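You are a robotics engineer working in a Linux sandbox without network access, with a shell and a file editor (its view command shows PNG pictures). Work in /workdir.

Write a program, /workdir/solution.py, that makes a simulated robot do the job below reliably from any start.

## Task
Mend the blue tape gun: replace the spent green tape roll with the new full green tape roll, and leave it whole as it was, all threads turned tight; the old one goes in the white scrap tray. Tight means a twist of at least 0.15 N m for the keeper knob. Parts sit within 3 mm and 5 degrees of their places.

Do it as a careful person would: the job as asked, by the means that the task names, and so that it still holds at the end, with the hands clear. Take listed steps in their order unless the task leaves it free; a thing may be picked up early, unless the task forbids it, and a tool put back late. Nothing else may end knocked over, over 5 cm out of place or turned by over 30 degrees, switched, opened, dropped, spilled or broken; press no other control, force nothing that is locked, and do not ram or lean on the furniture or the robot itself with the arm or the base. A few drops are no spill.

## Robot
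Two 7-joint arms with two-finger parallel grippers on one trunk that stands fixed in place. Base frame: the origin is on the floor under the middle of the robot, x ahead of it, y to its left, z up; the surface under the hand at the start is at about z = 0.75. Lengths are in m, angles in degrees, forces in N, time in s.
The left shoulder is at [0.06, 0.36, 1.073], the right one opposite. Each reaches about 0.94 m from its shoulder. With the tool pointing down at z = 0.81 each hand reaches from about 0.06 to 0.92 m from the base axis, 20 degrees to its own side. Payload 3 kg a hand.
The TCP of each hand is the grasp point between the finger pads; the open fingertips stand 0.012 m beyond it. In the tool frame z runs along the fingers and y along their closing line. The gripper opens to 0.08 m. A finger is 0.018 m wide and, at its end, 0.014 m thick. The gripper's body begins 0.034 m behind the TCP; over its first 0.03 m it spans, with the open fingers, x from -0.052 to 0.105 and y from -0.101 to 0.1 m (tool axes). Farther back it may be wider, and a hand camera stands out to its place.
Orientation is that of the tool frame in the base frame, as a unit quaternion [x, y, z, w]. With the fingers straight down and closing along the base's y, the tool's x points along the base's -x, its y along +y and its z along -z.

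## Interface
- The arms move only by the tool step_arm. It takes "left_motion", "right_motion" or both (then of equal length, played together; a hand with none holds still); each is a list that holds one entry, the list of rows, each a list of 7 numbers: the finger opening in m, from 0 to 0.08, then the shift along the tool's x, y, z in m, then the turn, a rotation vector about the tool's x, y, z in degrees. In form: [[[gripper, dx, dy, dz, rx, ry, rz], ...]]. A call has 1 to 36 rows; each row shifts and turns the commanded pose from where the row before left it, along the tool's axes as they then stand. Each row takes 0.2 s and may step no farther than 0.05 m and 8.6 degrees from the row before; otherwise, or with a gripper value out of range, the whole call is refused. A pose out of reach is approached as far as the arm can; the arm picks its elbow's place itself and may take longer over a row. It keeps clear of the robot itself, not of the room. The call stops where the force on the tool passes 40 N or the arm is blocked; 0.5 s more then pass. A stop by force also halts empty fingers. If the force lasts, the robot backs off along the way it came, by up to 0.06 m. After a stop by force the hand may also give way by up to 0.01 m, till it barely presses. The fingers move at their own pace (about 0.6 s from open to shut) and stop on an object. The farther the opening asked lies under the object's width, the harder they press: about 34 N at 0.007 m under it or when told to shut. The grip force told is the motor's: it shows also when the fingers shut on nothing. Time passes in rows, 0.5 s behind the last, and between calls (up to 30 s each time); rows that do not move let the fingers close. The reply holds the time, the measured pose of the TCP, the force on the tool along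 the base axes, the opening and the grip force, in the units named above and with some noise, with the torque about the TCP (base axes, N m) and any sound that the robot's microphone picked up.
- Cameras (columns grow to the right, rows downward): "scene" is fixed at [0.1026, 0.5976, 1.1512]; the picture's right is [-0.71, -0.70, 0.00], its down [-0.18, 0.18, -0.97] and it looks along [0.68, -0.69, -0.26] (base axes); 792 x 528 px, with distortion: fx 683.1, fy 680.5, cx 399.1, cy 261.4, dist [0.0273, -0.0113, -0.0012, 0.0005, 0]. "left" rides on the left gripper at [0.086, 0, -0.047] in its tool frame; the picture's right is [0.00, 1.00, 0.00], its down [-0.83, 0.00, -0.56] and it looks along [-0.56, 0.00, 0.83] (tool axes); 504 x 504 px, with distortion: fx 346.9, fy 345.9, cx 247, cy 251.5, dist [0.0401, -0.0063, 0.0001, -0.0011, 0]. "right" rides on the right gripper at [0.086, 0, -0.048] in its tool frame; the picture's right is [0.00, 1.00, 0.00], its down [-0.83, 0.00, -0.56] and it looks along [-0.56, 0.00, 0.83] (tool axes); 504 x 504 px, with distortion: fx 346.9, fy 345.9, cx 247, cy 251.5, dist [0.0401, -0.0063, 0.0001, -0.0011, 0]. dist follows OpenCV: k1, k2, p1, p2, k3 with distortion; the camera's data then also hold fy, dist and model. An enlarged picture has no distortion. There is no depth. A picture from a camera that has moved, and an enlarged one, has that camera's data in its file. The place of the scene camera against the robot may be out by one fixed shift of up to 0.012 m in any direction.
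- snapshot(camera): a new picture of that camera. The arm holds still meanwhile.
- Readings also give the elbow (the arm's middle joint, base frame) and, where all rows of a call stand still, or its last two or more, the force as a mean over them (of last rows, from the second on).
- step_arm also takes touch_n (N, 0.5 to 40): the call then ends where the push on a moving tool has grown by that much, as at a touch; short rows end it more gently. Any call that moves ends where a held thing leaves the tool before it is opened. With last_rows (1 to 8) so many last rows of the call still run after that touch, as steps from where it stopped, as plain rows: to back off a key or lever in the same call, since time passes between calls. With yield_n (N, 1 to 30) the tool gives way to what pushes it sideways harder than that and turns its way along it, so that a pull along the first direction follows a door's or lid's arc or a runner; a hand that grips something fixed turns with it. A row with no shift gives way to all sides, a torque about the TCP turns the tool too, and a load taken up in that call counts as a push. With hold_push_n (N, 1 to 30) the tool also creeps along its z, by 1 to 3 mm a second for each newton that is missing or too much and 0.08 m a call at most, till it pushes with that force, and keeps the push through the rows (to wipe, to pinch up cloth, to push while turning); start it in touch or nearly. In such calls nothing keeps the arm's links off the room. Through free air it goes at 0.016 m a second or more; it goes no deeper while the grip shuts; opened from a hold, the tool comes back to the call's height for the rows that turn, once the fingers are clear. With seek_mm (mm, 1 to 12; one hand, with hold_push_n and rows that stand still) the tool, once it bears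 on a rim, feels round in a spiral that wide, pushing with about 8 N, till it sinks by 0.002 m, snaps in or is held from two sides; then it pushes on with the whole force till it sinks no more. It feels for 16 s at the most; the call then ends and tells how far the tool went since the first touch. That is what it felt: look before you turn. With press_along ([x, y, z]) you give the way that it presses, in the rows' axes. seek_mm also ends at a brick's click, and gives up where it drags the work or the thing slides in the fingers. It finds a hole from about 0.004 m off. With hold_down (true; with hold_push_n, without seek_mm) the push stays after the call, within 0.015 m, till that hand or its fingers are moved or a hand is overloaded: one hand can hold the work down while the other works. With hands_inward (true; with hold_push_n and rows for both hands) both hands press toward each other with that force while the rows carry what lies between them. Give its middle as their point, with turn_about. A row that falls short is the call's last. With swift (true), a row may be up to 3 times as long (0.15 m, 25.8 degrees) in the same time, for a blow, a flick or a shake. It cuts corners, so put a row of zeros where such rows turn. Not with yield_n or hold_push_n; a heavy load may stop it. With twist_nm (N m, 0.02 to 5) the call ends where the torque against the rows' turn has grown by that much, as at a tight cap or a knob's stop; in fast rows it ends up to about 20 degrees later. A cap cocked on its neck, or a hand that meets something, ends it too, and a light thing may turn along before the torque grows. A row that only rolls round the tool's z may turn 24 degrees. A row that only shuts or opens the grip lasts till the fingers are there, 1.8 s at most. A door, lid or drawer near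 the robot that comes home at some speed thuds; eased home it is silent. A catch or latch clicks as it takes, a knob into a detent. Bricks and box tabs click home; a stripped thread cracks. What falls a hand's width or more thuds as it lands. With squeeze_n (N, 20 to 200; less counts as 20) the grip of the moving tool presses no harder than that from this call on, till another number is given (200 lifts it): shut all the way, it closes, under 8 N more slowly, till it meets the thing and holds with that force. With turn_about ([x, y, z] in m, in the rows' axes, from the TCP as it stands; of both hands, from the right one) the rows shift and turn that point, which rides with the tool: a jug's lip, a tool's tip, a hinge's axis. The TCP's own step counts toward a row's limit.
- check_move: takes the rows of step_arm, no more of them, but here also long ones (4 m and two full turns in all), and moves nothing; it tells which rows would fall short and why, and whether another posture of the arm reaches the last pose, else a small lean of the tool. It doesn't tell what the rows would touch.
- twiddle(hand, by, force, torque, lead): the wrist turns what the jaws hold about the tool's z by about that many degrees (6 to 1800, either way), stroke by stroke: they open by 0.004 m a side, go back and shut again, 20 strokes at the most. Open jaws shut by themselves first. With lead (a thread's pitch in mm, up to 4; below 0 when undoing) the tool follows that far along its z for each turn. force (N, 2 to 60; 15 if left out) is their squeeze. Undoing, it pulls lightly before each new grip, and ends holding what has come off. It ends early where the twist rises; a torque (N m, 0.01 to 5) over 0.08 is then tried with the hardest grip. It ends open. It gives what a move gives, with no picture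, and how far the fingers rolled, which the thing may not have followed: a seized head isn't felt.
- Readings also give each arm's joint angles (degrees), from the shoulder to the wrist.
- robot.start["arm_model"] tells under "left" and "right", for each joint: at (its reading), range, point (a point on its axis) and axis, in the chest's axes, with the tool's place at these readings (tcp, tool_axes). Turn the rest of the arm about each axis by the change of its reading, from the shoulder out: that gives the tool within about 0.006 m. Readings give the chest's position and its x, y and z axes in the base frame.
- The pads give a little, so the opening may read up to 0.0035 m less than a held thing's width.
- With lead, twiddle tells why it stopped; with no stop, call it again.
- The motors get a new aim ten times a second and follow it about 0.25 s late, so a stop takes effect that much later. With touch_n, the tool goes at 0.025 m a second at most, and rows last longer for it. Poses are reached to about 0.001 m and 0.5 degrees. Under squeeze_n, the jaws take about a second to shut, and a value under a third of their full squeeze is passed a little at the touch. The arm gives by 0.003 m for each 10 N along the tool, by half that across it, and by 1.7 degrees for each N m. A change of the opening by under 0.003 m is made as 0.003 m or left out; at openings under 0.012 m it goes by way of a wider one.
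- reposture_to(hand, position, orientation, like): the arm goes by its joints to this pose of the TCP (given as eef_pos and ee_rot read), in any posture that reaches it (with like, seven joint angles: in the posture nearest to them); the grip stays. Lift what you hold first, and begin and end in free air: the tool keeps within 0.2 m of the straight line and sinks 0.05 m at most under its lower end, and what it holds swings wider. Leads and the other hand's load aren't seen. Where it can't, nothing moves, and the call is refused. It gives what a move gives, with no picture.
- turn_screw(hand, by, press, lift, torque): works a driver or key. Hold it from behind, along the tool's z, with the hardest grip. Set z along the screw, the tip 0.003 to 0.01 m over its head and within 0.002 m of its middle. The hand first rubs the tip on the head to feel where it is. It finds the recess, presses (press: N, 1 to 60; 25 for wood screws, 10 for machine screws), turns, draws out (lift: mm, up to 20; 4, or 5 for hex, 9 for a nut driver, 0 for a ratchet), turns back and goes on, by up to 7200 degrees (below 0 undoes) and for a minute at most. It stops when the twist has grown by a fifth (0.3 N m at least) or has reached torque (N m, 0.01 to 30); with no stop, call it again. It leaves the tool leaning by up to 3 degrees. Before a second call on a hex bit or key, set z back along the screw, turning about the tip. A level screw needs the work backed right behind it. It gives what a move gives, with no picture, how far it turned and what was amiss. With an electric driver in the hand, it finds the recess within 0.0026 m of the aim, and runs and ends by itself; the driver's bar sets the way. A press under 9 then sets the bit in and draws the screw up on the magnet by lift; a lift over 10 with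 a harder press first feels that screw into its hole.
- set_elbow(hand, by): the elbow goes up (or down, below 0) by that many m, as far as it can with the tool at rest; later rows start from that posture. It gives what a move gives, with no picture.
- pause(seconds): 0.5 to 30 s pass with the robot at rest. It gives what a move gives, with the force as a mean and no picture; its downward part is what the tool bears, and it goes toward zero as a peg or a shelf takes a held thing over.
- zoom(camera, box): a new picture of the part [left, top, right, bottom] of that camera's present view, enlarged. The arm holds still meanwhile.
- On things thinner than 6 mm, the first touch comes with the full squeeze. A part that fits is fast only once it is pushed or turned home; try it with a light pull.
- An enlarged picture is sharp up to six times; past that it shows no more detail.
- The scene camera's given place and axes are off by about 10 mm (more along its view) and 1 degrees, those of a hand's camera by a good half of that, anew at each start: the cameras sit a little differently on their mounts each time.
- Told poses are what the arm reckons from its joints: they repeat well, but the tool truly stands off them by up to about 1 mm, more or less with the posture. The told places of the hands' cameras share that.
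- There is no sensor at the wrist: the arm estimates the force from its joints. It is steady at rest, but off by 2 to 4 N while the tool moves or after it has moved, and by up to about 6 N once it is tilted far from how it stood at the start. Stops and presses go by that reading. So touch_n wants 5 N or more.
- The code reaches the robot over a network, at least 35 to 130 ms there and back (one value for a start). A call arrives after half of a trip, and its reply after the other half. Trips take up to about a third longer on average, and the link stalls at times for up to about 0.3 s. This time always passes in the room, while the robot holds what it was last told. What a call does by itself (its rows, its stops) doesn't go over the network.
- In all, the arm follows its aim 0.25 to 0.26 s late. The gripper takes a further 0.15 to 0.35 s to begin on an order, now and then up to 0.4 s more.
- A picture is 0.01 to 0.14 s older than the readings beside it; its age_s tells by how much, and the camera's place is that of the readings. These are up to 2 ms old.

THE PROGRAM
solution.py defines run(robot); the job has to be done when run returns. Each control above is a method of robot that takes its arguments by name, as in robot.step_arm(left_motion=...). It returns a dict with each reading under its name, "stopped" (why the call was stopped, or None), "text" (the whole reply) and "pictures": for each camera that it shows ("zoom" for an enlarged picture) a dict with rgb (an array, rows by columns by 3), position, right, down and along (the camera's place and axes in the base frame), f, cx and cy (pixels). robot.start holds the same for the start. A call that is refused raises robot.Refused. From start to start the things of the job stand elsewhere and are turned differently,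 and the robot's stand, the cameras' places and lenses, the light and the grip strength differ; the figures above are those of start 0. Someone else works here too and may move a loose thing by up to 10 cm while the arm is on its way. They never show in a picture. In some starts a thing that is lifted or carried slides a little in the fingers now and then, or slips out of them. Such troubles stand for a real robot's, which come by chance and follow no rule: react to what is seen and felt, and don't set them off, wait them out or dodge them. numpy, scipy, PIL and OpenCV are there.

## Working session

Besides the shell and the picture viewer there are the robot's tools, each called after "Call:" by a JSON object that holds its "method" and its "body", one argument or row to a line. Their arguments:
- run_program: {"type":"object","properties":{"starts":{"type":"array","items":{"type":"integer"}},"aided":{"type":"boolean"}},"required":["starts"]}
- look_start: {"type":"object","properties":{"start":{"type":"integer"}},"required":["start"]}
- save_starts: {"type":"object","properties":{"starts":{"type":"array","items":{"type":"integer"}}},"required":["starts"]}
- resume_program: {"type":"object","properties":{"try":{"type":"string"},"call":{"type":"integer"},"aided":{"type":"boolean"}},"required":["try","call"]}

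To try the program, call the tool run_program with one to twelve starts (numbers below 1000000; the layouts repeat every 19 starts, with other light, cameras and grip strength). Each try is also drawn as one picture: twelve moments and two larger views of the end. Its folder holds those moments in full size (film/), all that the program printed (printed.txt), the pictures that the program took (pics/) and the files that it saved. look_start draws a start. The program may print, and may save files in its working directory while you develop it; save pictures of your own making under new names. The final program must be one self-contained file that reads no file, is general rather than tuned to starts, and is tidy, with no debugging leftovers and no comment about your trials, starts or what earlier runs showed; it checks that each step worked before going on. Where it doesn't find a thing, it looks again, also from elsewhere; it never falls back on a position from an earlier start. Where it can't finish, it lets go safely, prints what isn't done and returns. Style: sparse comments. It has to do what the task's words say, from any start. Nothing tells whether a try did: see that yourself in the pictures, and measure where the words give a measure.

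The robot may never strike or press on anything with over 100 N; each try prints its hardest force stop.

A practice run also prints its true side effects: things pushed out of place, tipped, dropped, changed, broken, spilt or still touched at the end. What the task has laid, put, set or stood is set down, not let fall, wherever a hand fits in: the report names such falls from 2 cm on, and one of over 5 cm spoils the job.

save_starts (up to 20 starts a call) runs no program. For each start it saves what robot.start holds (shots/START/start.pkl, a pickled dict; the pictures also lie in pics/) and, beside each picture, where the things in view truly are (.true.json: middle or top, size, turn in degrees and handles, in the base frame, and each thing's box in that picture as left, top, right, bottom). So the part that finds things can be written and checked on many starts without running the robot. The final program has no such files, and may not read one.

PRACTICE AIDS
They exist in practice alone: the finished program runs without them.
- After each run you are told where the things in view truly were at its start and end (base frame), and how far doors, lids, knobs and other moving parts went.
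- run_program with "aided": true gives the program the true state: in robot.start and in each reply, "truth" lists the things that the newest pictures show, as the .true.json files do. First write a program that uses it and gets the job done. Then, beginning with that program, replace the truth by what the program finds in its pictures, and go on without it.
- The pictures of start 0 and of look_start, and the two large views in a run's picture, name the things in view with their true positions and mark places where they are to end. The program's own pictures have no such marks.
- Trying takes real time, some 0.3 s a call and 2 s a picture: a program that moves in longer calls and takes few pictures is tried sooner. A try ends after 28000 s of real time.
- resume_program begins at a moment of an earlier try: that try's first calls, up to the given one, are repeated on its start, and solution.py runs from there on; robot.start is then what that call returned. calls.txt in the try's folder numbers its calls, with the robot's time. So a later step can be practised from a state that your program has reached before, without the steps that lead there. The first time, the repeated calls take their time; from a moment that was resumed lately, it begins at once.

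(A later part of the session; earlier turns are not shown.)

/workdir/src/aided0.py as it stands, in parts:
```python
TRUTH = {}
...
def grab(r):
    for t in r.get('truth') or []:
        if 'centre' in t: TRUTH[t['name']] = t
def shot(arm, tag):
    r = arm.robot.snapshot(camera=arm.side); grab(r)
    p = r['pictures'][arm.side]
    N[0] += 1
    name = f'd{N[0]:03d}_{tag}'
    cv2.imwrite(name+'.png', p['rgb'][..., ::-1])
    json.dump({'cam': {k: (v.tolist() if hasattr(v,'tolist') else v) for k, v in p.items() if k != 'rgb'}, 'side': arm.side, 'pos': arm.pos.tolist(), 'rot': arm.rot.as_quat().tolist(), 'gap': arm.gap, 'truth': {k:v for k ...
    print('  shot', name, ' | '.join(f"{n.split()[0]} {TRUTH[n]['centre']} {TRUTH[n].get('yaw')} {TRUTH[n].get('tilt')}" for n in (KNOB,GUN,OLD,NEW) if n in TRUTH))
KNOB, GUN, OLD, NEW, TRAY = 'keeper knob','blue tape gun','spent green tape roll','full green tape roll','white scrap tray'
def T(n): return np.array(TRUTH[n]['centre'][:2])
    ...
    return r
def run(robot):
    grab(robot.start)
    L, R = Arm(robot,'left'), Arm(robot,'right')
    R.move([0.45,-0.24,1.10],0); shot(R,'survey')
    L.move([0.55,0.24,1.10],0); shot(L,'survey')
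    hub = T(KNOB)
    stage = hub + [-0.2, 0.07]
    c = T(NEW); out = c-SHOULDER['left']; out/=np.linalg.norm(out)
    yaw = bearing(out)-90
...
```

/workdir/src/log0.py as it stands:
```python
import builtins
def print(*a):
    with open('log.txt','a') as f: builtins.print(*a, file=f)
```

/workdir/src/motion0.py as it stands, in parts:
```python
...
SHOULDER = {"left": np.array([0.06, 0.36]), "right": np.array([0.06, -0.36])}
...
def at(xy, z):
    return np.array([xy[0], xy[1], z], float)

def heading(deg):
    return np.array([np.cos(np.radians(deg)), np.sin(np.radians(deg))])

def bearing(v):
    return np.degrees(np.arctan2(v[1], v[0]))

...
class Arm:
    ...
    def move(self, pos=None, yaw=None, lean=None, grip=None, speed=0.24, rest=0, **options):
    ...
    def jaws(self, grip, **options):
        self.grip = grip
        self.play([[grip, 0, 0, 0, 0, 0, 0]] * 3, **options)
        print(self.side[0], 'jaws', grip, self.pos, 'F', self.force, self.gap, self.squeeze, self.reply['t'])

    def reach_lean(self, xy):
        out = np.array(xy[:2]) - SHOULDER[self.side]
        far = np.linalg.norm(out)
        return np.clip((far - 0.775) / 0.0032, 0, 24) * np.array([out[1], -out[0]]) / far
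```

View /workdir/view/a.png

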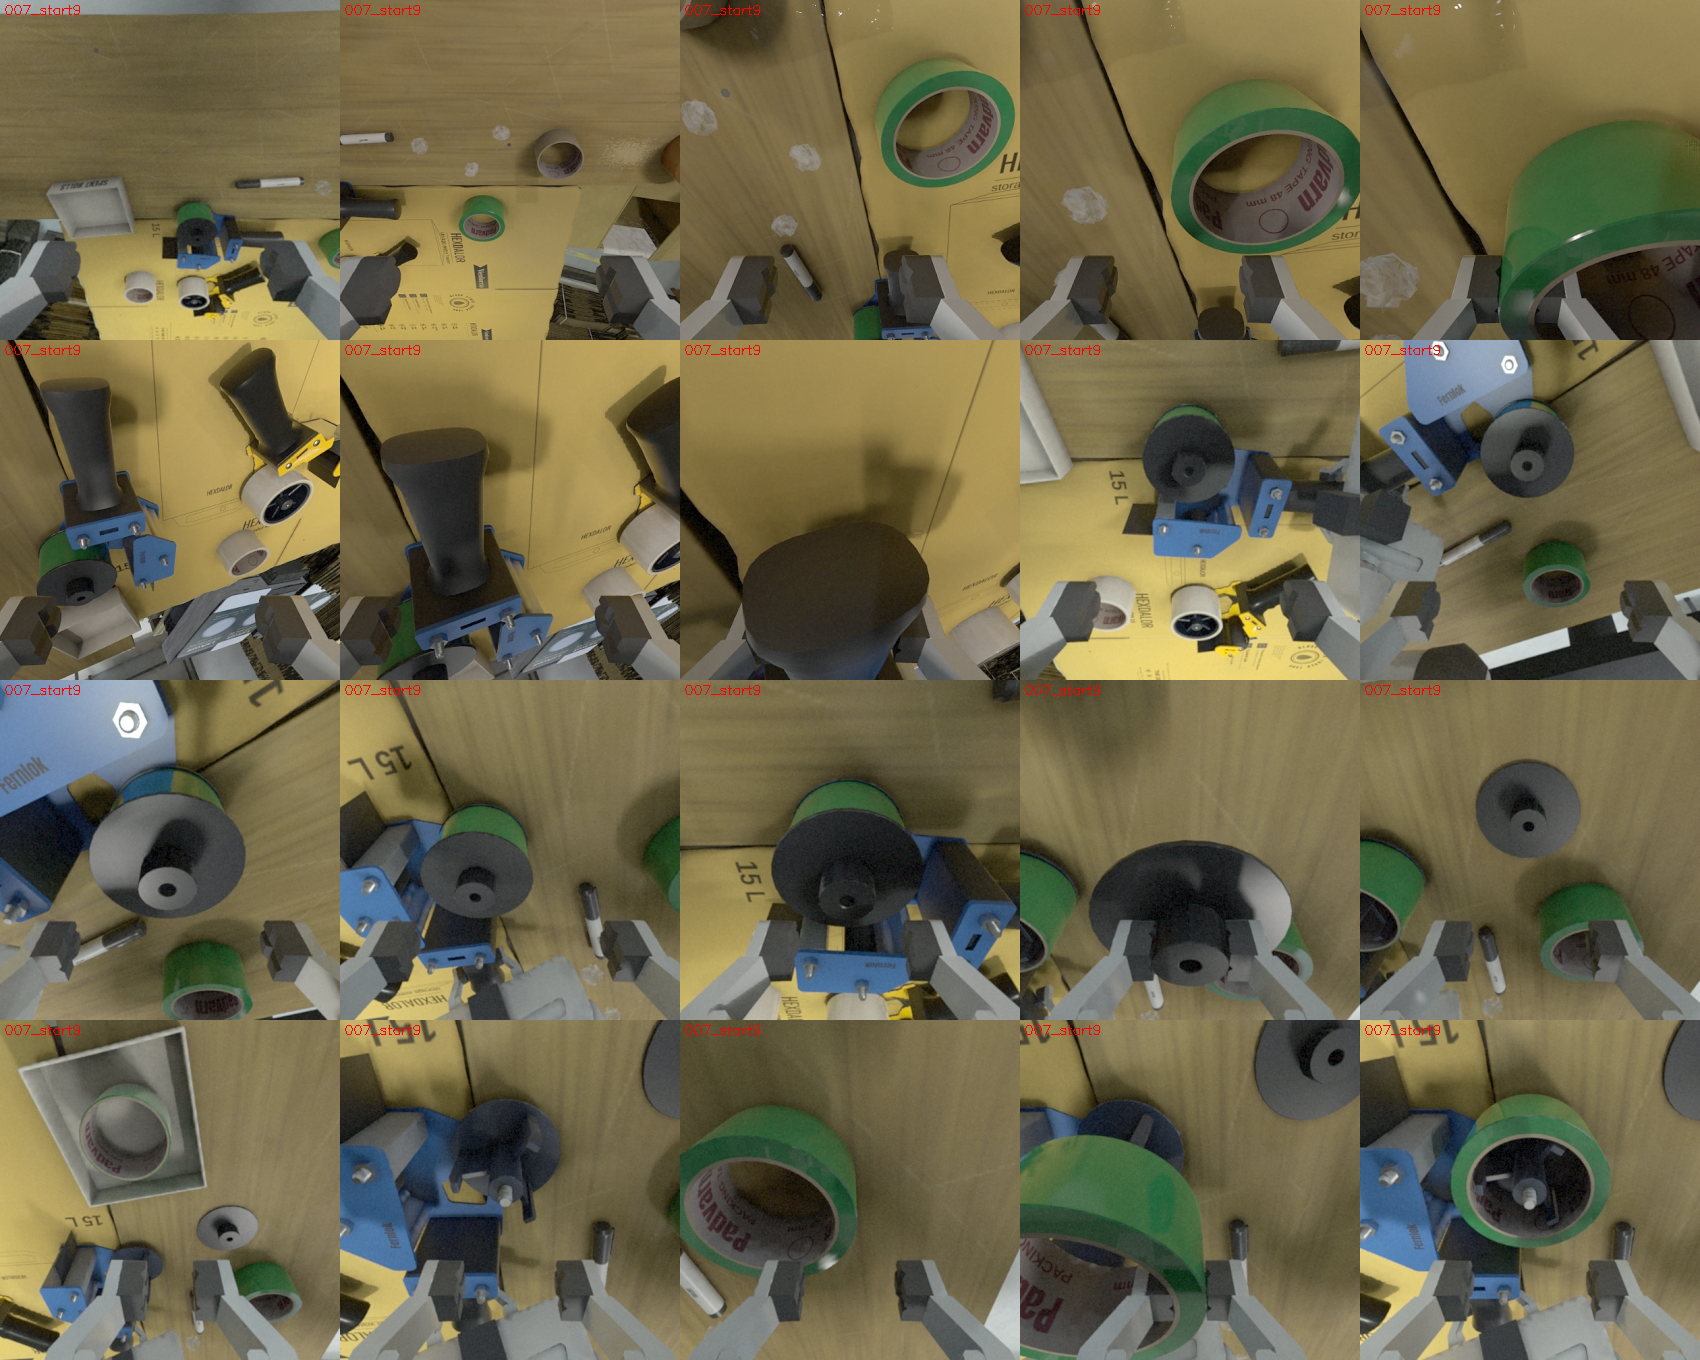

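```bash
cd /workdir && python3 - <<'E'
s=open('src/aided0.py').read()
head=s[:s.index('def run(robot)')]
body='''
def watch(arm):
    grab(arm.reply)
    t=TRUTH[NEW]
    print('   rel', np.round(arm.rot.inv().apply(np.array(t['centre'])-arm.pos)*1e3,1), t['centre'], t['tilt'], arm.gap, arm.squeeze)
def run(robot):
    grab(robot.start)
    L, R = Arm(robot,'left'), Arm(robot,'right')
    L.move([0.52,0.30,1.10],0); shot(L,'survey')
    R.move([0.45,-0.22,1.10],0); shot(R,'survey')
    hub=T(KNOB)
    R.move(at(T(TRAY)+[0.0,0],0.97),0); shot(R,'tray')
    R.move(at(hub+[0.0,0.06],0.98),0); shot(R,'gun')
    hub=T(KNOB)
    R.move(at(hub,0.865),0); shot(R,'knob')
    R.move(at(hub+[0.03,0.02],0.90),75); shot(R,'knob')
    R.move(at(hub,0.865),160); shot(R,'knob')
    R.move(at(hub,0.97),160); shot(R,'knob')
    R.move(at(hub+[-0.2,-0.05],1.05),0); shot(R,'free')
    R.move([0.4,-0.5,1.0],0)
    stage = hub + [-0.21, 0.1]
    c = T(NEW); out = c-SHOULDER['left']; out/=np.linalg.norm(out)
    yaw = bearing(out)-90
    g = c-0.044*out; lean = L.reach_lean(g)
    L.move(at(g,0.93),yaw,lean,grip=0.05); shot(L,'new_hi')
    c = T(NEW); g = c-0.044*out
    L.move(at(g,0.85),lean=L.reach_lean(g)); shot(L,'new_lo')
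    c = T(NEW); g = c-0.044*out
    L.move(at(g,0.788),speed=0.1); L.jaws(0); watch(L)
    L.move(at(g,0.845),speed=0.1); shot(L,'new_held'); watch(L)
    mid=np.array([stage[0]-0.044,g[1]])
    for p in ((g+mid)/2,mid,stage-0.044*out):
        L.move(at(p,0.845),lean=[0,0]); watch(L)
    shot(L,'new_held'); watch(L)
    L.move(at(stage-0.044*out,0.80),speed=0.1)
    L.move(at(stage-0.044*out,0.775),touch_n=5); watch(L); L.jaws(0.04)
    L.move(L.aim+[0,0,0.12]); shot(L,'new_set')
    L.move([0.45,0.35,0.98])
    c=T(NEW)
    R.move(at(c,0.90),90,grip=0.04); shot(R,'new_hi')
    g=T(NEW)-[0.0443,0]
    R.move(at(g,0.85)); shot(R,'new_lo')
    g=T(NEW)-[0.0443,0]
    R.move(at(g,0.788),speed=0.1); R.jaws(0); watch(R)
    R.move(at(g,0.88),speed=0.1); shot(R,'new_held'); watch(R)
    for d in ([0.1,0],[0,0],[0.05,-0.05],[0,0]):
        R.move(at(g+d,0.88)); watch(R)
    shot(R,'new_held')
    R.move(at(g,0.80),speed=0.1)
    R.move(at(g,0.775),touch_n=5); watch(R); R.jaws(0.04)
    R.move(R.aim+[0,0,0.12]); R.move([0.4,-0.5,1.0])
    hub=T(KNOB); a = TRUTH[GUN]['yaw']+90
    h = hub+0.048*heading(a)+0.175*heading(a+90)
    lean = L.reach_lean(h)
    L.move(at(h,0.92),a-90,lean,grip=0.08); shot(L,'gun_hi')
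    hub=T(KNOB); a = TRUTH[GUN]['yaw']+90
    h = hub+0.048*heading(a)+0.175*heading(a+90)
    L.move(at(h,0.788),a-90,speed=0.1); L.jaws(0,squeeze_n=20); grab(L.reply); print(TRUTH[KNOB],TRUTH[GUN])
    L.jaws(L.gap+0.003); robot.pause(seconds=3); shot(L,'gun_held')
    L.jaws(0.08); L.move(L.aim+[0,0,0.15])
'''
open('src/data1.py','w').write(head+body)
E
cat src/log0.py src/motion0.py src/data1.py > solution.py
```

```text
(no output)
```

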